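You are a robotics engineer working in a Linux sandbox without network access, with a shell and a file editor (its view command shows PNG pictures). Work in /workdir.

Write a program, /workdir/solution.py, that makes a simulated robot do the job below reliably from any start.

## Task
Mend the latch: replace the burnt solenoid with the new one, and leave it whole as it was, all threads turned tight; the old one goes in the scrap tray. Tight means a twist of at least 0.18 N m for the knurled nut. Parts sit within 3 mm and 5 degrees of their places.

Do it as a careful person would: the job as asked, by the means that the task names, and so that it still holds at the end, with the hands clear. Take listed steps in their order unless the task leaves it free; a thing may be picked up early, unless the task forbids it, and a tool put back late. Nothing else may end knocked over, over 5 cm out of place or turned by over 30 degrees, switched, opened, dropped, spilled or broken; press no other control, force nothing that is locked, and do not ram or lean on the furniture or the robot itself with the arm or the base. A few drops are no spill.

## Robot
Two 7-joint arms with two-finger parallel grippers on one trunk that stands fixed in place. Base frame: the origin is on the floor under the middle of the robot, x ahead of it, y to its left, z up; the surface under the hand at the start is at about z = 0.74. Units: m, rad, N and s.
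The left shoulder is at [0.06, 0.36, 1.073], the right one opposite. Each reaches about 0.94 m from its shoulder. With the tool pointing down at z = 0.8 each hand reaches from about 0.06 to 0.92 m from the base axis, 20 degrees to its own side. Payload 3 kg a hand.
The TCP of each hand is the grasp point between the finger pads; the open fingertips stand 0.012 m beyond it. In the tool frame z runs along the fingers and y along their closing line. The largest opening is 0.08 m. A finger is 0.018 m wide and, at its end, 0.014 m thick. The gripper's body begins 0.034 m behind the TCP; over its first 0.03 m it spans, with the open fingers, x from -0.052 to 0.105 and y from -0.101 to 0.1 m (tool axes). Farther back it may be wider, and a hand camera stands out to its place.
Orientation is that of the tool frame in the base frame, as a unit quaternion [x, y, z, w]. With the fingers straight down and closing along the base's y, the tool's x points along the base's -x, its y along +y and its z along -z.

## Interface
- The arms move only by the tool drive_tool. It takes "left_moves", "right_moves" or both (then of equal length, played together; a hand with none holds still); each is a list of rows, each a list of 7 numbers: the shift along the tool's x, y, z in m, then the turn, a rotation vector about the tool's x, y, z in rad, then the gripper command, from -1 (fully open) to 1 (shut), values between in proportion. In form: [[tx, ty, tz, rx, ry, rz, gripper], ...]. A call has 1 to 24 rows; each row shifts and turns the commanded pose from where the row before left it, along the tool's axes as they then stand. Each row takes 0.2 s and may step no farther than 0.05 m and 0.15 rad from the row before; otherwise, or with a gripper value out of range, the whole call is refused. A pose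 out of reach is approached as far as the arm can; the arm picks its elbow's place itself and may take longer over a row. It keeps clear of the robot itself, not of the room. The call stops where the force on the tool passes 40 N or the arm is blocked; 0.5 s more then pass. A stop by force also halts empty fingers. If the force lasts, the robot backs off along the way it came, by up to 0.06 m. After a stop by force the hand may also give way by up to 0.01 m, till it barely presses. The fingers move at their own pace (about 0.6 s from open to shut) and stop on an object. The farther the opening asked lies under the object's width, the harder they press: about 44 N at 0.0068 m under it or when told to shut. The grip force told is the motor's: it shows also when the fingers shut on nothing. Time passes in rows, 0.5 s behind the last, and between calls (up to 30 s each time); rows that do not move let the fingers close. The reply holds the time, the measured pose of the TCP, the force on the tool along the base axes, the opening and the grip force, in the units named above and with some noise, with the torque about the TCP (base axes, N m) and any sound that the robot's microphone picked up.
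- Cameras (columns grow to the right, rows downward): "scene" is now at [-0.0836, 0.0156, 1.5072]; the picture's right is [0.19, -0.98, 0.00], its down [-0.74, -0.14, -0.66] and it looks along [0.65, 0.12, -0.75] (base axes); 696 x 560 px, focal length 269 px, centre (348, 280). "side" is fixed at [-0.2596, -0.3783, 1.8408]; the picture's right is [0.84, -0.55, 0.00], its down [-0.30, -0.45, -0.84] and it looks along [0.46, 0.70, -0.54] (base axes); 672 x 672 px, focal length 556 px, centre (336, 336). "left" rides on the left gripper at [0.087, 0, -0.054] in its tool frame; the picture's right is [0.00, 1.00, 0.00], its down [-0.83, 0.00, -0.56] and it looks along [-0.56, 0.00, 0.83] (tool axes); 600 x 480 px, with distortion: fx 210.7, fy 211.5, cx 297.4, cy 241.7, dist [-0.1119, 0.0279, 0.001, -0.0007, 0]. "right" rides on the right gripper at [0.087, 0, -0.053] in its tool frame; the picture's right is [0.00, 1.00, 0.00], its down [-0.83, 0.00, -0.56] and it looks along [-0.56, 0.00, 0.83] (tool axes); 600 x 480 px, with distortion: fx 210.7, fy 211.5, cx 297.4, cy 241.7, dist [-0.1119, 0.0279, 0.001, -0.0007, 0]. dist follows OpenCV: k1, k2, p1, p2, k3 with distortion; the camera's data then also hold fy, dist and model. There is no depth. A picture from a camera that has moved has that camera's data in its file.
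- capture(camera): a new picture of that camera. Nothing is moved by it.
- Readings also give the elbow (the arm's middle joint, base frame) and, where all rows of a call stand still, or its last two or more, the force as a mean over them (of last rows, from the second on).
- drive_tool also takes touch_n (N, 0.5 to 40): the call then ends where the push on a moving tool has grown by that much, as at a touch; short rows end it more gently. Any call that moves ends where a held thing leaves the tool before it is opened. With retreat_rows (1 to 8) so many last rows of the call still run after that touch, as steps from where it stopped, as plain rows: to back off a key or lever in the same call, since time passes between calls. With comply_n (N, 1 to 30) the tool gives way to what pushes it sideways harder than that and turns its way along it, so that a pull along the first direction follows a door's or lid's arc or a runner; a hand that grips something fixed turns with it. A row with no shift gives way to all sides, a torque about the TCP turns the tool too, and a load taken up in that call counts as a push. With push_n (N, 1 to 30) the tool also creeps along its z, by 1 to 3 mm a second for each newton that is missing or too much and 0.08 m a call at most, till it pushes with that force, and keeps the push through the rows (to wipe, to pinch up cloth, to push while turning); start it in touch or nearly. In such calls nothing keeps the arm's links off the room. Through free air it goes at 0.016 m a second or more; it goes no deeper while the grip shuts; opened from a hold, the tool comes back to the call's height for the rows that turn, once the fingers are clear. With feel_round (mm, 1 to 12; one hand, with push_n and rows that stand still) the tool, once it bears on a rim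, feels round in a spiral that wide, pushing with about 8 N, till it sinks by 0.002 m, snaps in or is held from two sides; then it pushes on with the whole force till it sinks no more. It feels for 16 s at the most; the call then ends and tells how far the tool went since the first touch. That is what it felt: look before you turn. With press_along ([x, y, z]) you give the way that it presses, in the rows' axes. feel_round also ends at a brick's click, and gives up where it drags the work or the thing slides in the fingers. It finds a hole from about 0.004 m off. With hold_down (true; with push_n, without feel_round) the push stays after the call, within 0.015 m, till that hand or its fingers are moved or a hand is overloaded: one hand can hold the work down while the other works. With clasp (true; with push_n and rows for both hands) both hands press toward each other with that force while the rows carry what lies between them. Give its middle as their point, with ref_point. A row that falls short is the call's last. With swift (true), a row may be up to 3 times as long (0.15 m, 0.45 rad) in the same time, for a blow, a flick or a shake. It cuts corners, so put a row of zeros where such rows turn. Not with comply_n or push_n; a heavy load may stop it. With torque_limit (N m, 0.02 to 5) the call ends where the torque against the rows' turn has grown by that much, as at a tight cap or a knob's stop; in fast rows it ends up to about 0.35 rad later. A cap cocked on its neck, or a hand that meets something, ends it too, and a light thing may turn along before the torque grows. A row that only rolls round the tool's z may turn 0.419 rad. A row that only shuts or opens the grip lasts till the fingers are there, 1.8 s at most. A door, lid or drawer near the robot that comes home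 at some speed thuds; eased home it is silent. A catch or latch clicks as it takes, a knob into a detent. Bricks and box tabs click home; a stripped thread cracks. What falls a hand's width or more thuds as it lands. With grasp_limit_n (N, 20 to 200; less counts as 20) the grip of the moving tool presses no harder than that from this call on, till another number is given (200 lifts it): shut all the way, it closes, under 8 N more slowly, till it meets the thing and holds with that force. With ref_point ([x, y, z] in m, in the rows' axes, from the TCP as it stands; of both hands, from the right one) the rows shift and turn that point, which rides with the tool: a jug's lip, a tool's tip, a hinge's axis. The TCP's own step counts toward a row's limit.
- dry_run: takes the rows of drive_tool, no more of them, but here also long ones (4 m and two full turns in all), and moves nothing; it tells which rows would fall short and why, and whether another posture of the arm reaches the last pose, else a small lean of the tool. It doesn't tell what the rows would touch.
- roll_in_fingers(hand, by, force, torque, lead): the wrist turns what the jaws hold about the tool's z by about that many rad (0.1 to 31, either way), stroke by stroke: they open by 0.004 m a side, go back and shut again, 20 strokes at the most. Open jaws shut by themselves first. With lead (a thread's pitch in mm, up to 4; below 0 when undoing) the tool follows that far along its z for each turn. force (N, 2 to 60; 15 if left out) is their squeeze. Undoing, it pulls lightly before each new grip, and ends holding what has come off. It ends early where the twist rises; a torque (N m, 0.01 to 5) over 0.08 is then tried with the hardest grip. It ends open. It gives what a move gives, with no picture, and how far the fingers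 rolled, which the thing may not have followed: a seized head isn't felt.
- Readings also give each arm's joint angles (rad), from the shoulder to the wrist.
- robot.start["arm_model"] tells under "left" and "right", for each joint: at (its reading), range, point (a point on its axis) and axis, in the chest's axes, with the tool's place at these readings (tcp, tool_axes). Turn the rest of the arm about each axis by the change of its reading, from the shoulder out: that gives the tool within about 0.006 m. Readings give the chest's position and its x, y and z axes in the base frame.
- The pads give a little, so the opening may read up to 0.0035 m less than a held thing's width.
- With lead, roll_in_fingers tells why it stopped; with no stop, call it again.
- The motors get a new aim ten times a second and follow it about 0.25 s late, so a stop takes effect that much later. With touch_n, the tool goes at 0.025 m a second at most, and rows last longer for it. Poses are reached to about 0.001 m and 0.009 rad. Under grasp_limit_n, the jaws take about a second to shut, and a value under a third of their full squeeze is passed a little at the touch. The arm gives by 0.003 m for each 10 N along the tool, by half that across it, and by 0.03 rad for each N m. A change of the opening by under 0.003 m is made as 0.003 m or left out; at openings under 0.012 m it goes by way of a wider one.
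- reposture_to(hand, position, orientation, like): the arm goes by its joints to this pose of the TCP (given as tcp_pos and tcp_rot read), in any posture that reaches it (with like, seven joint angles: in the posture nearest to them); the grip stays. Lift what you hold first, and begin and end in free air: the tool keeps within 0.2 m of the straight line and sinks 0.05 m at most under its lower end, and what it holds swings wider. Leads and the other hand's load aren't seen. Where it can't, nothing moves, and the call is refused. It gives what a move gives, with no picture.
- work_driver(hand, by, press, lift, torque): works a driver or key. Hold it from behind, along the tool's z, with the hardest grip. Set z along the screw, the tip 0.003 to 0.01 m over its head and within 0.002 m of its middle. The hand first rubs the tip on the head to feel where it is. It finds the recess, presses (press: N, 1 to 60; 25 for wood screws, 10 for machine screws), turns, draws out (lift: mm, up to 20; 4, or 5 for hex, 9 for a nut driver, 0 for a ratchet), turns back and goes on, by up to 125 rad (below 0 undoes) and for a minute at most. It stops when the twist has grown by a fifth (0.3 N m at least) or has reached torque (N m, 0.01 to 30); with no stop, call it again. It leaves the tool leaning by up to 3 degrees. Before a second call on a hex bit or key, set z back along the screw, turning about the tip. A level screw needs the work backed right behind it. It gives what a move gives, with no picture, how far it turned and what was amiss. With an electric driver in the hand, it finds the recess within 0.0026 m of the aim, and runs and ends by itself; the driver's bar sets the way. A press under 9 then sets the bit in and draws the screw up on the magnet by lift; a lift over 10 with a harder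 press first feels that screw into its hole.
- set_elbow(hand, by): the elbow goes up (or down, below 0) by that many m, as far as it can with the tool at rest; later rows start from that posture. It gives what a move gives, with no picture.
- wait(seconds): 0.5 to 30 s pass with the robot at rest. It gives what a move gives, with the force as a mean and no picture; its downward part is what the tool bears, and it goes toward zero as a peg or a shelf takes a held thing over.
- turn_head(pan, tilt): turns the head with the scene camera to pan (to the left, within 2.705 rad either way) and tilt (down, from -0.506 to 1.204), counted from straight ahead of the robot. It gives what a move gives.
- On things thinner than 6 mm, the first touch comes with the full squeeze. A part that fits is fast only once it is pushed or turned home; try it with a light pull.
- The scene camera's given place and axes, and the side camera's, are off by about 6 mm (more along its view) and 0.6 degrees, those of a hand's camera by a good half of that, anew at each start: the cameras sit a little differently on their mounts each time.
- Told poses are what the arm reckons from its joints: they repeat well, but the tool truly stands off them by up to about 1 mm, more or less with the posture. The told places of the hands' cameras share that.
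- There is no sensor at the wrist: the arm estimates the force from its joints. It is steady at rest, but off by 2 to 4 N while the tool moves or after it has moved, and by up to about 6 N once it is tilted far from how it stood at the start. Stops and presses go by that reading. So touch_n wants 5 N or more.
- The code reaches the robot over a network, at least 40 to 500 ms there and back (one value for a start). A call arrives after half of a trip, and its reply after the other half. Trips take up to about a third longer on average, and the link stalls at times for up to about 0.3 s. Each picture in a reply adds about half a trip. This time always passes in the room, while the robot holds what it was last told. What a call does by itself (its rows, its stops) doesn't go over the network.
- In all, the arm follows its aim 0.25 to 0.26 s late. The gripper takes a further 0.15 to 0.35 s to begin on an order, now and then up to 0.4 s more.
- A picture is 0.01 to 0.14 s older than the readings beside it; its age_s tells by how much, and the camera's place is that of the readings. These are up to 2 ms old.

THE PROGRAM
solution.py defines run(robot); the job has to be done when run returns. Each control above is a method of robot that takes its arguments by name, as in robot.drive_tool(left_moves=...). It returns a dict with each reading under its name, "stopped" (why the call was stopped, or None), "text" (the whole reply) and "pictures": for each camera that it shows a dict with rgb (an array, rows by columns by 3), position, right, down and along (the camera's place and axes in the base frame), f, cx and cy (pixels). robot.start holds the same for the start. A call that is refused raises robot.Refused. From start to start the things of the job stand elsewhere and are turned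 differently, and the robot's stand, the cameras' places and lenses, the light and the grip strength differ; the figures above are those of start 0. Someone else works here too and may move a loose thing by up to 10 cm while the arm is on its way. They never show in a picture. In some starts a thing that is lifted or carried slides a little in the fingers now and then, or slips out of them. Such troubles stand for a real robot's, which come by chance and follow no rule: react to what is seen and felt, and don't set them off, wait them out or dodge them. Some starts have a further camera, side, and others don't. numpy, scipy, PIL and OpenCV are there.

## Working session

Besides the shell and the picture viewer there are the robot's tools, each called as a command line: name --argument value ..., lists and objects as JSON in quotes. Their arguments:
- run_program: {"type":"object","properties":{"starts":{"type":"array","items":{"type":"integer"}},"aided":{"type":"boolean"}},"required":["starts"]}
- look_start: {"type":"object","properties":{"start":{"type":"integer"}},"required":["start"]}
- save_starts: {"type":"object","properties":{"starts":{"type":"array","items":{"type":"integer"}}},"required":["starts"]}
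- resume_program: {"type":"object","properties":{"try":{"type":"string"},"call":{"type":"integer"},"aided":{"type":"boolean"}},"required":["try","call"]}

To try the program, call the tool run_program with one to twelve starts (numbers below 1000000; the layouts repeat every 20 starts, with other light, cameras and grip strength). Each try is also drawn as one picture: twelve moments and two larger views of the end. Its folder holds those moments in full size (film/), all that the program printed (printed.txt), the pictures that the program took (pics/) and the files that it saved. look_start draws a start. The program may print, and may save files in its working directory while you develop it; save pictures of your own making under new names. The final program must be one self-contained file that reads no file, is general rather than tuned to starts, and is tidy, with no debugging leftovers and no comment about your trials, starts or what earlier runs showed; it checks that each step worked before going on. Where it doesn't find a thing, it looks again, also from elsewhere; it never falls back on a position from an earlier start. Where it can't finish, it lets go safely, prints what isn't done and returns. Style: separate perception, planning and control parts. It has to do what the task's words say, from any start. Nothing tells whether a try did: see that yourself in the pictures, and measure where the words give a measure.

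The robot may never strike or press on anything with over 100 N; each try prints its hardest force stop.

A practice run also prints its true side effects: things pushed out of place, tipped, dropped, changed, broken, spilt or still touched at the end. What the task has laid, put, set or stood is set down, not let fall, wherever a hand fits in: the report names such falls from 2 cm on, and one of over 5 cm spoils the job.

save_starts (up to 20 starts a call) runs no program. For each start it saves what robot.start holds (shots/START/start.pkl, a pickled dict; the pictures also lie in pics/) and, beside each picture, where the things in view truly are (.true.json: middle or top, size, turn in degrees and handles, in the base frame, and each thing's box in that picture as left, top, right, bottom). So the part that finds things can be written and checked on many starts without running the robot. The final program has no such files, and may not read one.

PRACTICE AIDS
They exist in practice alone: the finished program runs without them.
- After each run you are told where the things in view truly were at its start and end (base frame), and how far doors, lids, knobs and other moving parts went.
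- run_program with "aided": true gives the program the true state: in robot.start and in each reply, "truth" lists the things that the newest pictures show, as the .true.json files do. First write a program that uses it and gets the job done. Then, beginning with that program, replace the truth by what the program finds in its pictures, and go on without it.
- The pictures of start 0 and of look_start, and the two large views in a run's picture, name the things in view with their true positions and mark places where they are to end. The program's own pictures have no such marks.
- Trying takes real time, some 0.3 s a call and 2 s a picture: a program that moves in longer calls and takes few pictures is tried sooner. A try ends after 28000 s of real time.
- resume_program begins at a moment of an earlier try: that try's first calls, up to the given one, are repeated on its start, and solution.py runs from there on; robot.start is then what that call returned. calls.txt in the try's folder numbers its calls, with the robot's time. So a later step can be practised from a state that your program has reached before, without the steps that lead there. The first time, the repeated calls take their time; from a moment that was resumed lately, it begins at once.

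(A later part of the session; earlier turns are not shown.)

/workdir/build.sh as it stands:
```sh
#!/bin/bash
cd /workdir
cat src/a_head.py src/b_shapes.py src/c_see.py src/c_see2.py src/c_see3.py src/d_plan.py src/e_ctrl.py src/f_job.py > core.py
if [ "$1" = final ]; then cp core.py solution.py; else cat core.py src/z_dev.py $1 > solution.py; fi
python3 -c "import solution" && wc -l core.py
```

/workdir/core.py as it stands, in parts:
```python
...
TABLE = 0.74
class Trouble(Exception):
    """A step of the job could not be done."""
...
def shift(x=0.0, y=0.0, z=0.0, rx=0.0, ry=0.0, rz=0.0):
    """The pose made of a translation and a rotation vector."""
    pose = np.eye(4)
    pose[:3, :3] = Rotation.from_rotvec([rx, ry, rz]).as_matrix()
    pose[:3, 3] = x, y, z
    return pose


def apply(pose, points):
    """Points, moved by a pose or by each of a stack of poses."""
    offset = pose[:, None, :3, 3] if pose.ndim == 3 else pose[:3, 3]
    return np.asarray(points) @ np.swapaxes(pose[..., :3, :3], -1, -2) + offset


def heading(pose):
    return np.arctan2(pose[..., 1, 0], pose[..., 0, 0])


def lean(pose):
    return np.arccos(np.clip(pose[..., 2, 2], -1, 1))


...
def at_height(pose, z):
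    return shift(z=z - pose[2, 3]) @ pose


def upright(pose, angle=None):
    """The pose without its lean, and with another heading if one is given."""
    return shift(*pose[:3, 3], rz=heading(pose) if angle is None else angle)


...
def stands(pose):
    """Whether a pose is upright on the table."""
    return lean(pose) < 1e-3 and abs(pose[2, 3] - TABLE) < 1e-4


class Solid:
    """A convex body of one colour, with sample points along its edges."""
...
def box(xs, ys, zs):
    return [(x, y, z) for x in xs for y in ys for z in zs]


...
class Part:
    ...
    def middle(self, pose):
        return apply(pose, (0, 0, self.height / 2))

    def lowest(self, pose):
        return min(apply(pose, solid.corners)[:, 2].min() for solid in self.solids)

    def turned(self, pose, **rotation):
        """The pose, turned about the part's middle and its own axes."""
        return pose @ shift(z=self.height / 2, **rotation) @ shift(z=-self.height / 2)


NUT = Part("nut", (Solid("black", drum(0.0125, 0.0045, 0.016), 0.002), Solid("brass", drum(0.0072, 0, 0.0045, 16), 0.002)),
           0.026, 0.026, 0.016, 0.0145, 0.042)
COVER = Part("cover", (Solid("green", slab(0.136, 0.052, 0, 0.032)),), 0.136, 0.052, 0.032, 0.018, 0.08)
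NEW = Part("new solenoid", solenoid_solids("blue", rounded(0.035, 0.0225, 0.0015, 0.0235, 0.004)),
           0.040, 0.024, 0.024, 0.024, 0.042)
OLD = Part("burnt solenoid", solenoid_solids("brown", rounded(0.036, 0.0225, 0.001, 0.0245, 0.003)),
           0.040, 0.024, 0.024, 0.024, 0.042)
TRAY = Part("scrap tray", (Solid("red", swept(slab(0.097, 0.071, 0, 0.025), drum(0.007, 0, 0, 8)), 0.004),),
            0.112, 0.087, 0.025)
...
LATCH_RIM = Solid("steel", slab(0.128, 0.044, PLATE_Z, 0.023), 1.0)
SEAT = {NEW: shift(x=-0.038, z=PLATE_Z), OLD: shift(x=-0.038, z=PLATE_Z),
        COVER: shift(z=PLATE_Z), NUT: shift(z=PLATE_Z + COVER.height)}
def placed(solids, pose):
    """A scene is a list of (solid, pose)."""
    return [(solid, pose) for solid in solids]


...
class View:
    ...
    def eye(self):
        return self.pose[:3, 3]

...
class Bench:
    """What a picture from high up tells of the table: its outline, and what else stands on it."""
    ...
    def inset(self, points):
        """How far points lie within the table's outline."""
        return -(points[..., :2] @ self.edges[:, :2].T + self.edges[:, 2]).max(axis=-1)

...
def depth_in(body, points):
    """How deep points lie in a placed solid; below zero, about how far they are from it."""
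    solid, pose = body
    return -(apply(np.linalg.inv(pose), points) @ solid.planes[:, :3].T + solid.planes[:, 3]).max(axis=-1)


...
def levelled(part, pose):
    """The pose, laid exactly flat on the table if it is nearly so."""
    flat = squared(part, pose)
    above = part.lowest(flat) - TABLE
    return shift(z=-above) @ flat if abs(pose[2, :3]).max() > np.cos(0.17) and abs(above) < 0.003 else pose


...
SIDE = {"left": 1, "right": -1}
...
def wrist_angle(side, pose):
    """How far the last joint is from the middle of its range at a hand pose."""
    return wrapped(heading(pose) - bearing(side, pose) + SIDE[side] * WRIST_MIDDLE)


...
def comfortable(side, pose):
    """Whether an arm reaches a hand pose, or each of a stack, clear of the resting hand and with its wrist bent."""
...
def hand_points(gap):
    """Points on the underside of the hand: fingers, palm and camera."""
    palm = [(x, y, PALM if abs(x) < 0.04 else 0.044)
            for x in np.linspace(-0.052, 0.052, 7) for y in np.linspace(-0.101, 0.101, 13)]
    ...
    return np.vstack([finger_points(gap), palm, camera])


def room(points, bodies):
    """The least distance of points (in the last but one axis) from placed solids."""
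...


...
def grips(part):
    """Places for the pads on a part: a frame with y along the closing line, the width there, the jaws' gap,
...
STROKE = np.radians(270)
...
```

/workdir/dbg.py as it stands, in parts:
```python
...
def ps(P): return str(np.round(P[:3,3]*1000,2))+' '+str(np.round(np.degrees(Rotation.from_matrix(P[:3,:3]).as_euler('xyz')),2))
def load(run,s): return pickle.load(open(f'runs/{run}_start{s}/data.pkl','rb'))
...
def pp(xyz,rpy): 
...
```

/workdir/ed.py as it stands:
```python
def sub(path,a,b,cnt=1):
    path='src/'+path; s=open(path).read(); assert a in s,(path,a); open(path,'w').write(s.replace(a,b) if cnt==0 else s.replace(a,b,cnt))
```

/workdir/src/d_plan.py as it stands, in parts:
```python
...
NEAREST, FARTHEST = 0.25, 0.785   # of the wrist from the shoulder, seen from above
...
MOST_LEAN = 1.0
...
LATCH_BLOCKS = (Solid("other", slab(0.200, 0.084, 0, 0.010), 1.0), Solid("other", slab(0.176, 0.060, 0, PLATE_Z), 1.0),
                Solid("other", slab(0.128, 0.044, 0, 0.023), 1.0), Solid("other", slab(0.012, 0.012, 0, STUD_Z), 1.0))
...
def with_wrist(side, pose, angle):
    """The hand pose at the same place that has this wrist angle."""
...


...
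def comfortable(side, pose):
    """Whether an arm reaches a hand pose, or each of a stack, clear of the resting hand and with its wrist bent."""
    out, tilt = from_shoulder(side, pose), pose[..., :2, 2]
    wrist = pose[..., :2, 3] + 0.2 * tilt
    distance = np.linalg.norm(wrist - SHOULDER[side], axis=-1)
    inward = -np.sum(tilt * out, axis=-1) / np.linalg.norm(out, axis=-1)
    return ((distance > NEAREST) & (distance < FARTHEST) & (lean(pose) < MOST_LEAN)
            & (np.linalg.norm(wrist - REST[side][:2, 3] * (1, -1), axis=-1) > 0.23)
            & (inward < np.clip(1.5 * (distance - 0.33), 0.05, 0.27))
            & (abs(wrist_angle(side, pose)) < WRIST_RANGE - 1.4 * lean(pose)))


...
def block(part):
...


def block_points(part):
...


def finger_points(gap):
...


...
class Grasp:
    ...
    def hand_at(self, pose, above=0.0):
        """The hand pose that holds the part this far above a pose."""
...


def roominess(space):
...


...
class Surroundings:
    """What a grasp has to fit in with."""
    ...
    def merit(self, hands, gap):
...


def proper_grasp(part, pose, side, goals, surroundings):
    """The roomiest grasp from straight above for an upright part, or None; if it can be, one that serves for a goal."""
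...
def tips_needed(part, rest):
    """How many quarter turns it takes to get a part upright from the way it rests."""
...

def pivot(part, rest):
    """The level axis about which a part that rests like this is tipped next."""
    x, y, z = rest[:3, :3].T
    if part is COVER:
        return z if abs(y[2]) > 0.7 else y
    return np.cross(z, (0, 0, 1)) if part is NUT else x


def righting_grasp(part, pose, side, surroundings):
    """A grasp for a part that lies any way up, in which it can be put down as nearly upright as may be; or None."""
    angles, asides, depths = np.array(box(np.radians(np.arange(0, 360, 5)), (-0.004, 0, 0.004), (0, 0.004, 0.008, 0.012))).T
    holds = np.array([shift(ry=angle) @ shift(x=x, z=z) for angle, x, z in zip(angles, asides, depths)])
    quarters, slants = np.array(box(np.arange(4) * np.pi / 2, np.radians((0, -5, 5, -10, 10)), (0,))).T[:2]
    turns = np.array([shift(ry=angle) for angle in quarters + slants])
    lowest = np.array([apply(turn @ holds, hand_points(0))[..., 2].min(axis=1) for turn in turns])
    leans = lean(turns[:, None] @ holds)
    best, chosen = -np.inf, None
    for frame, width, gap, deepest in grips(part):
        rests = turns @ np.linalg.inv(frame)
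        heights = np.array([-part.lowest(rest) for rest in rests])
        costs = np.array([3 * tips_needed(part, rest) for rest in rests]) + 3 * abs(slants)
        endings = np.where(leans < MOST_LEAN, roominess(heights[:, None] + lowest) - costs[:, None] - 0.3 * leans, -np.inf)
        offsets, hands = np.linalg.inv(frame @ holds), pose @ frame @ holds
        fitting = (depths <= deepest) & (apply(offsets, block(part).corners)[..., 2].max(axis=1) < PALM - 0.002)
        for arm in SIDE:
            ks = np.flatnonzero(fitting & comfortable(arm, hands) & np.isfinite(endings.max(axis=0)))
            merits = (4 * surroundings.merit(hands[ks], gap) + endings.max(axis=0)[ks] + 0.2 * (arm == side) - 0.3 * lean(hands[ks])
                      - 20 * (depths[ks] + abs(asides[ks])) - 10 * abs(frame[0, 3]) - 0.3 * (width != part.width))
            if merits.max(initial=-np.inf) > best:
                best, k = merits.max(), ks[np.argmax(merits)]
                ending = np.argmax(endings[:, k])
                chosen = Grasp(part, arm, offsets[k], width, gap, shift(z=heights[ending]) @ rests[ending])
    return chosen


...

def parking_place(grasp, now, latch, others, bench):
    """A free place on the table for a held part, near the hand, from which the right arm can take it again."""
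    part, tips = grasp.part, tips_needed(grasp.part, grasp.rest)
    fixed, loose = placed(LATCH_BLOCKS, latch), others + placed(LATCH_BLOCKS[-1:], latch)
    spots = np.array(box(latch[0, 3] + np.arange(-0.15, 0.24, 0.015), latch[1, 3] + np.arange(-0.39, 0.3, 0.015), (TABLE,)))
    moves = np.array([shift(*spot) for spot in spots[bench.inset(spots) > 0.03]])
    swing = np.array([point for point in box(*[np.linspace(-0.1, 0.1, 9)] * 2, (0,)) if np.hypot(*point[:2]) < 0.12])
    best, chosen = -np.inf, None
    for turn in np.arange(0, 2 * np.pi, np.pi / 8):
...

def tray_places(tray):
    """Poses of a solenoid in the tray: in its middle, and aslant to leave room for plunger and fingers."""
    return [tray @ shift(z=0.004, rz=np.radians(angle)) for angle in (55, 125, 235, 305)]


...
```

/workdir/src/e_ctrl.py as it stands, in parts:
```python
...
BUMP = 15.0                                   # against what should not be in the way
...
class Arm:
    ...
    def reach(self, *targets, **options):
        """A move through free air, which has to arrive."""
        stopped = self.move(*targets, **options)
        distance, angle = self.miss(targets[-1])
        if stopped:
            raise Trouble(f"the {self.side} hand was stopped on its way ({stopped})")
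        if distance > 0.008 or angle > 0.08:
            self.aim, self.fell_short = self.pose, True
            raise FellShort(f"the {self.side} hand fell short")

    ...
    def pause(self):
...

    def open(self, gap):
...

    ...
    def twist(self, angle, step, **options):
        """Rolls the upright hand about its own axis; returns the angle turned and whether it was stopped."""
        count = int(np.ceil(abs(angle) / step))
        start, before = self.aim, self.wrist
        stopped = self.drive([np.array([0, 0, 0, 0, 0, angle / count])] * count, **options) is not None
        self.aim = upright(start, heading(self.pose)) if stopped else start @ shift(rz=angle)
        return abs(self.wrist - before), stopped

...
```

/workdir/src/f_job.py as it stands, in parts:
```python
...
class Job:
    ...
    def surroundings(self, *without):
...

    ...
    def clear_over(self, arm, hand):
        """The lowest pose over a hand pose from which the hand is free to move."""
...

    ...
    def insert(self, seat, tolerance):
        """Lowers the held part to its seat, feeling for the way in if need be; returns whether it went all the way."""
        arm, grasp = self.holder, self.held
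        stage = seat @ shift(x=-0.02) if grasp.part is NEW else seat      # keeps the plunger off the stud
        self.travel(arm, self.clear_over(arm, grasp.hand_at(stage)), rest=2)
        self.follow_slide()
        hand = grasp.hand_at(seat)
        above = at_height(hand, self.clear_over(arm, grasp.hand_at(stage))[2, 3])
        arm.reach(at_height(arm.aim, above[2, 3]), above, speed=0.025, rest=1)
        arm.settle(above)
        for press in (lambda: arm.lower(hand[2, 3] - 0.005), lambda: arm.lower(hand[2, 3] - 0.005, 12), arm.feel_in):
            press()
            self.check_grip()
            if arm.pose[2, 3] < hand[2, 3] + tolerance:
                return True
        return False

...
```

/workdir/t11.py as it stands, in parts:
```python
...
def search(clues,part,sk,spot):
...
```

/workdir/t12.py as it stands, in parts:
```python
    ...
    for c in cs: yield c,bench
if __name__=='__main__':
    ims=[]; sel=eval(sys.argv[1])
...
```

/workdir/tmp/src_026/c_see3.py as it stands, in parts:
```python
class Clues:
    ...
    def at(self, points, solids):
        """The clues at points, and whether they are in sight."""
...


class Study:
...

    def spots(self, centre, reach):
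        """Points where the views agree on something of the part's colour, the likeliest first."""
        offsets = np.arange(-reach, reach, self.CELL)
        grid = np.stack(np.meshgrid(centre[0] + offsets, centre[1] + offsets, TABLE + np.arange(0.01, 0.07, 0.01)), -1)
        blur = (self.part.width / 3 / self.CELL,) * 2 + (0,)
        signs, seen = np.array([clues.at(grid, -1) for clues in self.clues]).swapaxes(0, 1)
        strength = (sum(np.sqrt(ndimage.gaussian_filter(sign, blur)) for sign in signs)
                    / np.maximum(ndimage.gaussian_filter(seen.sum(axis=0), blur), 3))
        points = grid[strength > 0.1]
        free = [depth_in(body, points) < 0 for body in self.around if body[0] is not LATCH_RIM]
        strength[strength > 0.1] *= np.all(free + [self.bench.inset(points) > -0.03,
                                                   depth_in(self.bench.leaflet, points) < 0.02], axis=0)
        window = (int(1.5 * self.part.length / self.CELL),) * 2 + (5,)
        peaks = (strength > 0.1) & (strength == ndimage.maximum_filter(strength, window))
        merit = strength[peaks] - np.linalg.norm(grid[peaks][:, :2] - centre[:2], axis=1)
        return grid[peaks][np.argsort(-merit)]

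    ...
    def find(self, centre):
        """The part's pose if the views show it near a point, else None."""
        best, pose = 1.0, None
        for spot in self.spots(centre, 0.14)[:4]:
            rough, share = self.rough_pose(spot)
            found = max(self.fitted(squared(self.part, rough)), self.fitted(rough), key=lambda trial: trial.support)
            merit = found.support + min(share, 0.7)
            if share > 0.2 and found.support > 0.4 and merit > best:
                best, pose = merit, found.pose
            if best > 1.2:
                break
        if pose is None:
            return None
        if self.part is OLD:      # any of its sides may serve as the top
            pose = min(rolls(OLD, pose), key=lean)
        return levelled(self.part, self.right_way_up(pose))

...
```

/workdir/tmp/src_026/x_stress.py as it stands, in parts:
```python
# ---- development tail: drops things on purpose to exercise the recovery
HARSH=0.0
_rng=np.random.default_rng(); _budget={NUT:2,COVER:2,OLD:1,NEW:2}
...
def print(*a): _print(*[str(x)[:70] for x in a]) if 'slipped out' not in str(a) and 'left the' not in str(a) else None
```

```bash
cd /workdir && cat > tmp/e.py <<'E'
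import sys; sys.path.insert(0,'/workdir')
from ed import sub
sub('d_plan.py','4 * surroundings.merit(hands[ks], gap)','2 * surroundings.merit(hands[ks], gap)',1)
sub('d_plan.py','(distance < FARTHEST) & (lean(pose) < MOST_LEAN)','(distance < FARTHEST - 0.04 * lean(pose)) & (lean(pose) < MOST_LEAN)',1)
sub('e_ctrl.py','''        self.aim = upright(start, heading(self.pose)) if stopped else start @ shift(rz=angle)
''','''        if stopped:
            self.pause()
        self.aim = upright(start, heading(self.pose)) if stopped else start @ shift(rz=angle)
''',1)
sub('f_job.py','''        hand = grasp.hand_at(seat)
        above = at_height(hand, self.clear_over(arm, grasp.hand_at(stage))[2, 3])
        arm.reach(at_height(arm.aim, above[2, 3]), above, speed=0.025, rest=1)
''','''        hand = grasp.hand_at(seat)
        if lean(hand) > 0.2:
            raise Trouble(f"the {grasp.part.name} has tipped in the fingers")
        above = at_height(hand, self.clear_over(arm, grasp.hand_at(stage))[2, 3])
        arm.reach(at_height(arm.aim, above[2, 3]), above, speed=0.025, rest=1, touch_n=BUMP)
''',1)
sub('c_see3.py','''        points = grid[strength > 0.1]
        free = [depth_in(body, points) < 0 for body in self.around if body[0] is not LATCH_RIM]
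        strength[strength > 0.1] *= np.all(free + [self.bench.inset(points) > -0.03,
                                                   depth_in(self.bench.leaflet, points) < 0.02], axis=0)
''','''        strength[strength > 0.1] *= self.possible(grid[strength > 0.1])
''',1)
sub('c_see3.py','''    def spots(self, centre, reach):''','''    def possible(self, points):
        """Which of some points are free for a part's middle to be at."""
        free = [depth_in(body, points) < 0 for body in self.around if body[0] is not LATCH_RIM]
        return np.all(free + [points[:, 2] > TABLE + 0.004, self.bench.inset(points) > -0.03,
                              depth_in(self.bench.leaflet, points) < 0.02], axis=0)

    def spots(self, centre, reach):''',1)
sub('c_see3.py','''            if share > 0.2 and found.support > 0.4 and merit > best:''','''            if share > 0.2 and found.support > 0.4 and merit > best and self.possible(self.part.middle(found.pose)[None])[0]:''',1)
E
python3 tmp/e.py; ./build.sh; cat > t35.py <<'E'
from dbg import *
S=pickle.load(open('runs/027_start104/studies.pkl','rb'))[-1]
body=lambda b:(Solid(b[0],b[1],1.0),b[2])
bench=Bench.__new__(Bench); bench.edges=S['edges']; bench.leaflet=body(S['leaflet'][0]); bench.heaps=[body(b) for b in S['heaps']]
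latch=pp([498,1,740],[0,0,90]); others=[(block(COVER),pp([461,-180,740],[0,0,95])),(block(NUT),pp([630,-362,740],[0,0,0])),(block(TRAY),pp([508,159,740],[0,0,-6]))]+bench.heaps
pose=pp([577.5,-144.8,752],[-90,0,21.9]); sur=Surroundings(placed(LATCH_BLOCKS,latch)+others,bench.leaflet,[])
print(ps(bench.leaflet[1]))
for k in range(4):
    g=righting_grasp(NEW,pose,'right',sur); h=g.hand_at(pose); print(g.side,ps(h),g.width,'merit',sur.merit(h,g.gap),'tips',tips_needed(NEW,g.rest))
    pose=parking_place(g,h,latch,others,bench); print('  park',ps(pose))
    if not tips_needed(NEW,g.rest): break
E
python3 t35.py
```

```text
1819 core.py
[677.24  10.03 740.  ] [ 0.  0. 10.]
right [ 573.02 -133.67  756.  ] [-0.   0.  21.9] 0.024 merit 1.0 tips 1
  park [ 592.59 -175.09  752.  ] [-90.    0.   22.5]
right [ 588. -164.  756.] [ 0.   0.  22.5] 0.024 merit 1.0 tips 1
  park [ 592.59 -175.09  752.  ] [-90.    0.   22.5]
right [ 588. -164.  756.] [ 0.   0.  22.5] 0.024 merit 1.0 tips 1
  park [ 592.59 -175.09  752.  ] [-90.    0.   22.5]
right [ 588. -164.  756.] [ 0.   0.  22.5] 0.024 merit 1.0 tips 1
  park [ 592.59 -175.09  752.  ] [-90.    0.   22.5]
```

```bash
cd /workdir && cat > t36.py <<'E'
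exec(open('t35.py').read().split('print(ps')[0])
import time
t=time.time(); g=righting_grasp(NEW,pose,'right',sur); print(time.time()-t); t=time.time(); parking_place(g,g.hand_at(pose),latch,others,bench); print(time.time()-t)
for frame,width,gap,deep in grips(NEW)[4:]:
  for a in range(0,360,5):
    h=pose@frame@shift(ry=np.radians(a))@shift(z=0.004)
    if 0.5<lean(h)<1:
        P=apply(h,hand_points(gap))
        print(a,ps(h),[bool(comfortable(s,h)) for s in SIDE],'wrist %.0f'%np.degrees(wrist_angle('right',h)),'room %.1f leaflet %.1f low %.1f'%(1e3*room(P,sur.bodies),1e3*room(P,[sur.leaflet]),1e3*(P[:,2].min()-TABLE)))
E
python3 t36.py
```

```text
0.350205659866333
3.2767601013183594
215 [ 574.25 -136.71  754.29] [ -0.  -55.  111.9] [False, True] wrist 43 room 2.0 leaflet 13.0 low -36.2
220 [ 574.17 -136.51  754.57] [ -0.  -50.  111.9] [False, True] wrist 43 room 4.4 leaflet 16.3 low -27.7
225 [ 574.08 -136.29  754.83] [ -0.  -45.  111.9] [False, True] wrist 43 room 4.4 leaflet 19.7 low -19.1
230 [ 573.98 -136.05  755.06] [ -0.  -40.  111.9] [False, True] wrist 43 room 4.0 leaflet 23.2 low -10.2
235 [ 573.88 -135.79  755.28] [ -0.  -35.  111.9] [False, True] wrist 43 room 3.5 leaflet 26.8 low -1.2
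240 [ 573.77 -135.52  755.46] [ -0.  -30.  111.9] [False, True] wrist 43 room 4.2 leaflet 30.5 low 0.6
300 [ 572.28 -131.81  755.46] [ -0.   30.  111.9] [False, True] wrist 43 room -4.4 leaflet 50.5 low 0.6
305 [ 572.17 -131.54  755.28] [ -0.   35.  111.9] [False, True] wrist 43 room -8.8 leaflet 48.2 low 0.3
310 [ 572.07 -131.28  755.06] [ -0.   40.  111.9] [False, True] wrist 43 room -12.2 leaflet 45.9 low 0.1
315 [ 571.97 -131.04  754.83] [ -0.   45.  111.9] [False, True] wrist 43 room -11.8 leaflet 43.4 low -0.0
320 [ 571.88 -130.82  754.57] [ -0.   50.  111.9] [False, True] wrist 43 room -9.9 leaflet 40.1 low -0.0
325 [ 571.8  -130.63  754.29] [ -0.   55.  111.9] [False, True] wrist 43 room -12.4 leaflet 36.5 low -3.1
35 [ 571.8  -130.63  754.29] [  0.  -55.  -68.1] [False, False] wrist -137 room -12.4 leaflet 36.5 low -36.2
40 [ 571.88 -130.82  754.57] [  0.  -50.  -68.1] [False, False] wrist -137 room -9.9 leaflet 40.1 low -27.7
45 [ 571.97 -131.04  754.83] [  0.  -45.  -68.1] [False, False] wrist -137 room -11.8 leaflet 43.4 low -19.1
50 [ 572.07 -131.28  755.06] [  0.  -40.  -68.1] [False, False] wrist -137 room -12.2 leaflet 45.9 low -10.2
55 [ 572.17 -131.54  755.28] [  0.  -35.  -68.1] [False, False] wrist -137 room -8.8 leaflet 48.2 low -1.2
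60 [ 572.28 -131.81  755.46] [  0.  -30.  -68.1] [False, False] wrist -137 room -7.9 leaflet 50.5 low 0.6
120 [ 573.77 -135.52  755.46] [  0.   30.  -68.1] [False, False] wrist -137 room 4.2 leaflet 30.5 low 0.6
125 [ 573.88 -135.79  755.28] [  0.   35.  -68.1] [False, False] wrist -137 room 3.5 leaflet 26.8 low 0.3
130 [ 573.98 -136.05  755.06] [  0.   40.  -68.1] [False, False] wrist -137 room 4.0 leaflet 23.2 low 0.1
135 [ 574.08 -136.29  754.83] [  0.   45.  -68.1] [False, False] wrist -137 room 4.4 leaflet 19.7 low -0.0
140 [ 574.17 -136.51  754.57] [  0.   50.  -68.1] [False, False] wrist -137 room 4.4 leaflet 16.3 low -0.0
145 [ 574.25 -136.71  754.29] [  0.   55.  -68.1] [False, False] wrist -137 room 2.0 leaflet 13.0 low -3.1
```

```bash
cd /workdir && python3 - <<'E'
s=open('src/d_plan.py').read()
a=s.index('def parking_place'); b=s.index('def tray_places')
new='''def ease_of_taking(part, places, bodies):
    """How well a part that rests the same way at each of some places can be taken again, to be lifted or tipped."""
    if not tips_needed(part, places[0]):
        hands = places @ shift(z=part.grasp_z)
        return 1.0 * comfortable("right", hands) + (part is OLD) * comfortable("left", hands)
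    x, y, _ = pivot(part, places[0])
    hands = np.array([shift(rz=np.arctan2(y, x) + np.pi / 2)] * len(places))
    hands[:, :3, 3] = apply(places, [(0, 0, part.height / 2)])[:, 0]
    hands[abs(wrist_angle("right", hands)) > np.pi / 2] @= shift(rz=np.pi)
    return sum(np.where(comfortable("right", tilted), np.clip(room(apply(tilted, hand_points(0.06)), bodies) / 0.015, -1, 1), -1)
               for tilted in (hands @ shift(ry=-0.55), hands @ shift(ry=0.87)))


def parking_place(grasp, now, latch, others, bench):
    """A free place on the table for a held part, near the hand, from which the right arm can take it again."""
    part = grasp.part
    fixed, loose = placed(LATCH_BLOCKS, latch), others + placed(LATCH_BLOCKS[-1:], latch)
    spots = np.array(box(latch[0, 3] + np.arange(-0.15, 0.24, 0.015), latch[1, 3] + np.arange(-0.39, 0.3, 0.015), (TABLE,)))
    moves = np.array([shift(*spot) for spot in spots[bench.inset(spots) > 0.03]])
    footprint = np.vstack([block_points(part), finger_points(part.jaw_gap)[:12] + (0, 0, part.grasp_z)])
    best, chosen = -np.inf, None
    for turn in np.arange(0, 2 * np.pi, np.pi / 8):
        places = moves @ shift(rz=heading(latch) + turn) @ grasp.rest
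        places = places[comfortable(grasp.side, grasp.hand_at(places))
                        & (room(apply(places, block_points(part)), fixed + others) > 0.005)]
        if not len(places):
            continue
        hands, ground = grasp.hand_at(places), apply(places, footprint)
        ground[..., 2] = TABLE + 0.002
        whole = apply(hands, hand_points(grasp.gap))
        space = np.min([bench.inset(apply(places, block(part).corners)).min(axis=1) / 0.08, room(ground, fixed) / 0.012,
                        room(ground, loose) / 0.035, room(whole, [bench.leaflet]) / 0.04,
                        room(ground, [bench.leaflet]) / 0.03], axis=0)
        turning = abs(wrist_angle(grasp.side, hands) - wrist_angle(grasp.side, now))
        merits = (roominess(room(whole, fixed + others)) + np.minimum(space, 1)
                  + ease_of_taking(part, places, fixed + others + [bench.leaflet])
                  - 0.08 * turning - 1.5 * np.linalg.norm(hands[:, :2, 3] - now[:2, 3], axis=1))
        if merits.max() > best:
            best, chosen = merits.max(), places[np.argmax(merits)]
    if chosen is None:
        raise Trouble(f"there is no room to put the {part.name} down")
    return chosen


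'''
open('src/d_plan.py','w').write(s[:a]+new+s[b:])
E
./build.sh; time python3 t35.py; python3 -c "import numpy; print(numpy.__version__)"; ls t*.py | tr '\n' ' '
```

```text
1827 core.py
[677.24  10.03 740.  ] [ 0.  0. 10.]
right [ 573.02 -133.67  756.  ] [-0.   0.  21.9] 0.024 merit 1.0 tips 1
  park [ 598.41 -310.09  752.  ] [-90.    0.  -22.5]
right [ 605.35 -293.34  757.14] [-0.  50.  67.5] 0.052000000000000005 merit 1.0 tips 0
  park [ 573.   -285.05  741.05] [-5.  0.  0.]
2.3.5
t1.py t10.py t11.py t12.py t13.py t14.py t15.py t16.py t17.py t18.py t19.py t2.py t20.py t21.py t3.py t30.py t31.py t32.py t33.py t34.py t35.py t36.py t4.py t5.py t6.py t7.py t8.py t9.py 
real	0m5.073s
user	0m4.968s
sys	0m0.274s
```

```bash
cd /workdir && python3 - <<'E'
from ed import sub
sub('d_plan.py','''    hands[abs(wrist_angle("right", hands)) > np.pi / 2] @= shift(rz=np.pi)
''','''    hands = np.where(abs(wrist_angle("right", hands))[:, None, None] < np.pi / 2, hands, hands @ shift(rz=np.pi))
''',1)
E
./build.sh; grep -l "parking_place" t*.py; cat > t37.py <<'E'
# planning Monte Carlo: does any lying part get to a direct grasp?
from dbg import *
import glob,re,sys,time
rng=np.random.default_rng(int(sys.argv[1])); body=lambda b:(Solid(b[0],b[1],1.0),b[2])
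scenes=[]
for d in sorted(glob.glob('runs/02[45]_start*')):
    S=pickle.load(open(d+'/studies.pkl','rb'))[0]; t=open(d+'/log.txt').read()
    bench=Bench.__new__(Bench); bench.edges=S['edges']; bench.leaflet=body(S['leaflet'][0]); bench.heaps=[body(b) for b in S['heaps']]
    latch=S['around'][0][2]; 
    if latch[1,0]<0: latch=latch@shift(rz=np.pi)
    P=[pp(eval(a),eval(b)) for a,b in re.findall(r'parking_place (\[.*?\])(\[.*?\])',t)]
    tray=pp(*map(eval,re.search(r'fit red .*-> (\[.*?\])(\[.*?\])',t).groups()))
    scenes.append((d[5:],bench,latch,P[0],P[1],tray))
t0=time.time(); res=[]
while time.time()-t0<float(sys.argv[2]):
    name,bench,latch,nut,cover,tray=scenes[rng.integers(len(scenes))]
    part=[NEW,NEW,NUT,NUT,COVER][rng.integers(5)]
    others=[(block(TRAY),tray)]+bench.heaps+([(block(NUT),nut)] if part is not NUT else [])+([(block(COVER),cover)] if part is NEW else [(block(COVER),latch@SEAT[COVER])] if part is NUT else [])
    rot=[shift(rx=np.pi/2),shift(rx=-np.pi/2),shift(rx=np.pi),shift(ry=-np.pi/2),np.eye(4)][rng.integers(5)]
    pose=shift(rz=rng.uniform(0,7))@rot; xy=latch[:2,3]+rng.normal(0,1,2)*(0.09,0.13)
    pose=shift(*xy,TABLE-part.lowest(pose))@pose
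    bodies=placed(LATCH_BLOCKS,latch)+others
    if room(apply(pose,block_points(part)),bodies+[bench.leaflet])<0.001 or bench.inset(pose[:3,3])<0.02: continue
    sur=Surroundings(bodies,bench.leaflet,[]); goal=latch@SEAT[part]
    if part is NUT: goal=with_wrist('right',goal,STROKE/2)
    seq=''; p0=pose
    for k in range(7):
        if part is NUT: pose=part.turned(pose,rz=np.arctan2(pose[2,1],pose[2,0]))
        g=(stands(pose) and proper_grasp(part,pose,'right',[goal],sur)) or righting_grasp(part,pose,'right',sur)
        if not g: seq+='X'; break
        if g.direct: seq+='D'; break
        seq+=g.side[0]+str(tips_needed(part,g.rest))
        try: pose=levelled(part,parking_place(g,g.hand_at(pose),latch,others,bench))
        except Trouble: seq+='P'; break
    res.append(seq)
    if seq[-1]!='D' or len(seq)>7: print(name,part.name,ps(p0),seq,flush=True)
print(len(res),sum(r[-1]=='D' for r in res),np.bincount([len(r)//2 for r in res]))
E
(OMP_NUM_THREADS=1 python3 t37.py 1 500 > tmp/mc1.txt &  OMP_NUM_THREADS=1 python3 t37.py 2 500 > tmp/mc2.txt; wait) 2>&1 | grep -v Gimbal | tail -5; cat tmp/mc1.txt tmp/mc2.txt
```

```text
1827 core.py
t34.py
t35.py
t36.py
025_start16 nut [402.02  78.72 752.5 ] [-57.98 -90.     0.  ] X
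024_start14 new solenoid [ 449.88 -168.09  764.  ] [-180.      0.   -114.31] r2r1r0r0D
130 129 [17 28 54 30  1]
025_start9 new solenoid [411.93  66.76 752.  ] [-90.     0.    42.48] r1r1r1r1r1r1r1
025_start18 new solenoid [ 521.56 -159.34  764.  ] [180.     0.    78.93] r1r1r1r1r1r1r1
025_start12 nut [424.78 217.15 756.  ] [180.     0.    35.11] l2r1r0r0D
024_start7 nut [514.64 207.25 752.5 ] [-90.     0.   -73.31] X
025_start18 new solenoid [571.42 -54.13 752.  ] [ -90.      0.   -162.16] r1r1r1r1r1r1r1
025_start9 new solenoid [618.07 -33.66 764.  ] [180.     0.   101.84] r2r1r0r0D
025_start18 new solenoid [ 392.41 -214.69  764.  ] [180.     0.    60.64] r2r1r1r1r1r1r1
115 110 [23  9 54 23  2  0  0  4]
```

```bash
cd /workdir && cat > t38.py <<'E'
exec(open('t37.py').read().split('t0=time')[0].replace('int(sys.argv[1])','0'))
def trial(nm,part,pose,n=3):
    name,bench,latch,nut,cover,tray=[s for s in scenes if s[0]==nm][0]
    others=[(block(TRAY),tray)]+bench.heaps+([(block(NUT),nut)] if part is not NUT else [])+([(block(COVER),cover)] if part is NEW else [(block(COVER),latch@SEAT[COVER])] if part is NUT else [])
    bodies=placed(LATCH_BLOCKS,latch)+others; sur=Surroundings(bodies,bench.leaflet,[]); print(nm,ps(latch),'cover',ps(cover),'nut',ps(nut),'tray',ps(tray),'leaflet',ps(bench.leaflet[1]))
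    for k in range(n):
        g=righting_grasp(part,pose,'right',sur)
        if not g: print('none', [round(1e3*float(room(apply(pose,block_points(part)),[b]))) for b in bodies]); break
        pose=levelled(part,parking_place(g,g.hand_at(pose),latch,others,bench)); print(g.side,tips_needed(part,g.rest),ps(pose),ease_of_taking(part,pose[None],bodies+[bench.leaflet]))
    return pose,sur
if __name__=='__main__':
  for nm,P in (('025_start9',pp([411.93,66.76,752],[-90,0,42.48])),('025_start18',pp([571.42,-54.13,752],[-90,0,-162.16]))):
    pose,sur=trial(nm,NEW,P)
    for frame,width,gap,deep in grips(NEW)[4:]:
      for a in range(0,360,5):
        h=pose@frame@shift(ry=np.radians(a))@shift(z=0.004); Q=apply(h,hand_points(gap))
        if 0.5<lean(h)<1 and abs(wrist_angle('right',h))<2 and Q[:,2].min()>TABLE-0.002:
          print(a,ps(h),[bool(comfortable(s,h)) for s in SIDE],'wrist %.0f'%np.degrees(wrist_angle('right',h)),'room %.1f leaflet %.1f low %.1f'%(1e3*room(Q,sur.bodies),1e3*room(Q,[sur.leaflet]),1e3*(Q[:,2].min()-TABLE)))
  trial('025_start16',NUT,pp([402.02,78.72,752.5],[-57.98,-90,0])); trial('024_start7',NUT,pp([514.64,207.25,752.5],[-90,0,-73.31]))
E
python3 t38.py 2>&1 | grep -v "Gimbal\|def ps" | sed 's/  */ /g'
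```

```text
025_start9 [497.28 0.84 740.3 ] [ 0. 0. 89.77] cover [ 497.3 -269.2 740. ] [ 0. 0. 67.3] nut [ 467.3 -149.2 740. ] [ 0. 0. -157.7] tray [477.1 169.3 740. ] [ 0. 0. 165.6] leaflet [688.03 -23.56 740. ] [ 0. 0. -17.]
right 1 [595.73 82.32 752. ] [-90. 0. 44.77] [0.04179168]
right 1 [595.73 82.32 752. ] [-90. 0. 44.77] [0.04179168]
right 1 [595.73 82.32 752. ] [-90. 0. 44.77] [0.04179168]
235 [588.9 89.21 755.28] [ -0. -35. 134.77] [False, True] wrist 49 room 2.4 leaflet 7.6 low -1.2
240 [588.69 89.42 755.46] [ -0. -30. 134.77] [False, True] wrist 49 room 2.5 leaflet 13.7 low 0.6
300 [585.87 92.26 755.46] [ -0. 30. 134.77] [False, True] wrist 49 room 2.4 leaflet 86.3 low 0.6
305 [585.67 92.47 755.28] [ -0. 35. 134.77] [False, True] wrist 49 room -1.9 leaflet 86.7 low 0.3
310 [585.47 92.67 755.06] [ -0. 40. 134.77] [False, True] wrist 49 room -4.2 leaflet 87.3 low 0.1
315 [585.29 92.85 754.83] [ -0. 45. 134.77] [False, True] wrist 49 room -4.1 leaflet 87.9 low -0.0
320 [585.12 93.02 754.57] [ -0. 50. 134.77] [False, True] wrist 49 room -3.9 leaflet 88.6 low -0.0
025_start18 [448.9 1.68 740.6 ] [ 0. 0. 89.95] cover [ 448.9 -268.3 740. ] [ 0. 0. 67.4] nut [ 418.9 -148.3 740. ] [ 0. 0. -157.6] tray [413.7 156.9 740. ] [ 0. 0. 13.7] leaflet [633. 4.9 740. ] [ 0. 0. -14.]
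right 1 [535.9 136.67 752. ] [-90. 0. 89.95] [0.]
right 1 [535.9 136.67 752. ] [-90. 0. 89.95] [0.]
right 1 [535.9 136.67 752. ] [-90. 0. 89.95] [0.]
235 [526.19 136.68 755.28] [ -0. -35. 179.95] [False, False] wrist 88 room 20.9 leaflet 12.6 low -1.2
240 [525.9 136.68 755.46] [ -0. -30. 179.95] [False, True] wrist 88 room 21.1 leaflet 18.7 low 0.6
300 [521.9 136.68 755.46] [ -0. 30. 179.95] [False, False] wrist 88 room 2.6 leaflet 101.9 low 0.6
305 [521.6 136.68 755.28] [ -0. 35. 179.95] [False, False] wrist 88 room -3.5 leaflet 102.3 low 0.3
310 [521.32 136.68 755.06] [ -0. 40. 179.95] [False, False] wrist 88 room -9.7 leaflet 102.9 low 0.1
315 [521.07 136.68 754.83] [ -0. 45. 179.95] [False, False] wrist 88 room -9.2 leaflet 103.5 low -0.0
320 [520.83 136.68 754.57] [ -0. 50. 179.95] [False, False] wrist 88 room -3.7 leaflet 104.2 low -0.0
55 [521.6 136.68 755.28] [ 0. -35. -0.05] [False, False] wrist -92 room -5.8 leaflet 102.3 low -1.2
60 [521.9 136.68 755.46] [ 0. -30. -0.05] [False, False] wrist -92 room -10.8 leaflet 101.9 low 0.6
120 [525.9 136.68 755.46] [ 0. 30. -0.05] [True, True] wrist -92 room 21.1 leaflet 56.7 low 0.6
125 [526.19 136.68 755.28] [ 0. 35. -0.05] [True, False] wrist -92 room 20.9 leaflet 52.4 low 0.3
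130 [526.47 136.68 755.06] [ 0. 40. -0.05] [True, False] wrist -92 room 20.8 leaflet 48.4 low 0.1
135 [526.72 136.68 754.83] [ 0. 45. -0.05] [True, False] wrist -92 room 20.9 leaflet 44.9 low -0.0
140 [526.96 136.68 754.57] [ 0. 50. -0.05] [True, False] wrist -92 room 21.0 leaflet 41.8 low -0.0
025_start16 [447.59 1.53 740.5 ] [ 0. 0. 89.86] cover [ 567.6 -103.5 740. ] [ 0. 0. 89.9] nut [537.6 16.5 740. ] [ 0. 0. -157.6] tray [407.5 148. 740. ] [ 0. 0. -2.4] leaflet [672.1 -20.27 740. ] [0. 0. 8.5]
none [1, 5, 20, 64, 5, 470, 16]
024_start7 [497.49 100.5 740.6 ] [ 0. 0. 89.86] cover [482.5 -79.5 740. ] [ 0. 0. 89.9] nut [587.5 115.5 740. ] [ 0. 0. -157.6] tray [532.8 271.6 740. ] [0. 0. 0.5] leaflet [749.89 -34.36 740. ] [ 0. 0. 11.5]
none [1, 6, 30, 88, 4, 494, 26]
```

```bash
cd /workdir && python3 - <<'E'
s=open('src/d_plan.py').read()
a=s.index('def pivot'); b=s.index('def righting_grasp')
s=s[:a]+s[b:]
a=s.index('def ease_of_taking'); b=s.index('def parking_place')
new='''def ease_of_taking(part, places, bodies):
    """How well a part that rests the same way at each of some places can be taken again, to be lifted or tipped."""
    tips = tips_needed(part, places[0])
    if not tips:
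        hands = places @ shift(z=part.grasp_z)
        return 1.0 * comfortable("right", hands) + (part is OLD) * comfortable("left", hands)
    x, y = places[0, :2, 2 if tips == 1 else 0 if part is COVER else 1]      # the way that the hand has to lean
    hands = np.array([shift(*part.middle(place), rz=np.arctan2(y, x)) for place in places])
    return np.max([np.where(comfortable("right", leaning), np.minimum(room(apply(leaning, hand_points(0.06)), bodies), 0.015), -1)
                   for leaning in (hands @ shift(ry=0.87), hands @ shift(rz=np.pi) @ shift(ry=-0.58))], axis=0).clip(-0.01) * 150


'''
open('src/d_plan.py','w').write(s[:a]+new+s[b:])
E
./build.sh; (OMP_NUM_THREADS=1 python3 t37.py 3 520 > tmp/mc1.txt &  OMP_NUM_THREADS=1 python3 t37.py 2 520 > tmp/mc2.txt; wait) 2>&1 | grep -v "Gimbal\|def ps" | tail -5; cat tmp/mc1.txt tmp/mc2.txt
```

```text
1818 core.py
025_start2 new solenoid [478.5  -12.23 764.  ] [180.     0.    54.83] r2r1r0r0D
024_start11 nut [471.02 100.28 756.  ] [180.     0.   -56.42] r2r1r0r0D
025_start9 nut [441.9  108.83 752.5 ] [-90.     0.    38.25] X
024_start11 nut [394.39 107.42 752.5 ] [  90.      0.   -176.59] X
150 148 [32 21 60 35  2]
025_start12 nut [424.78 217.15 756.  ] [180.     0.    35.11] l2r1r0r0D
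024_start7 nut [514.64 207.25 752.5 ] [-90.     0.   -73.31] X
025_start9 new solenoid [618.07 -33.66 764.  ] [180.     0.   101.84] r2r1r0r0D
025_start18 new solenoid [ 392.41 -214.69  764.  ] [180.     0.    60.64] r2r1r1r0D
140 139 [26 14 69 28  3]
```

```bash
cd /workdir && cat > t39.py <<'E'
from t38 import *
import core
og=core.grips
for extra in (None,0.007,0.005):
    core.grips=(lambda part:[(f,w,w+extra,d) for f,w,g,d in og(part)]) if extra else og
    print('==',extra)
    for nm,P in (('025_start16',pp([402.02,78.72,752.5],[-57.98,-90,0])),('024_start7',pp([514.64,207.25,752.5],[-90,0,-73.31])),('025_start9',pp([441.9,108.83,752.5],[-90,0,38.25])),('024_start11',pp([394.39,107.42,752.5],[90,0,-176.59]))):
        trial(nm,NUT,NUT.turned(P,rz=np.arctan2(P[2,1],P[2,0])),1)
E
python3 t39.py 2>&1 | grep -v "Gimbal\|def ps\|leaflet" | sed 's/  */ /g'
```

```text
 trial(nm,NUT,NUT.turned(P,rz=np.arctan2(P[2,1],P[2,0])),1)
== None
none [1, 5, 20, 64, 5, 470, 16]
none [1, 6, 30, 88, 4, 494, 26]
none [14, 26, 44, 94, 4, 500, 40]
none [5, 17, 41, 99, 5, 505, 37]
== 0.007
none [1, 5, 20, 64, 5, 470, 16]
left 1 [596.84 61.17 752.5 ] [134.86 -90. 0. ] [2.25]
none [14, 26, 44, 94, 4, 500, 40]
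none [5, 17, 41, 99, 5, 505, 37]
== 0.005
none [1, 5, 20, 64, 5, 470, 16]
left 1 [596.84 61.17 752.5 ] [134.86 -90. 0. ] [2.25]
none [14, 26, 44, 94, 4, 500, 40]
none [5, 17, 41, 99, 5, 505, 37]
```

```bash
cd /workdir && sed -i 's/^HARSH=0.0/HARSH=0.15/' src/x_stress.py && ./build.sh src/x_stress.py
```

```text
1818 core.py
```

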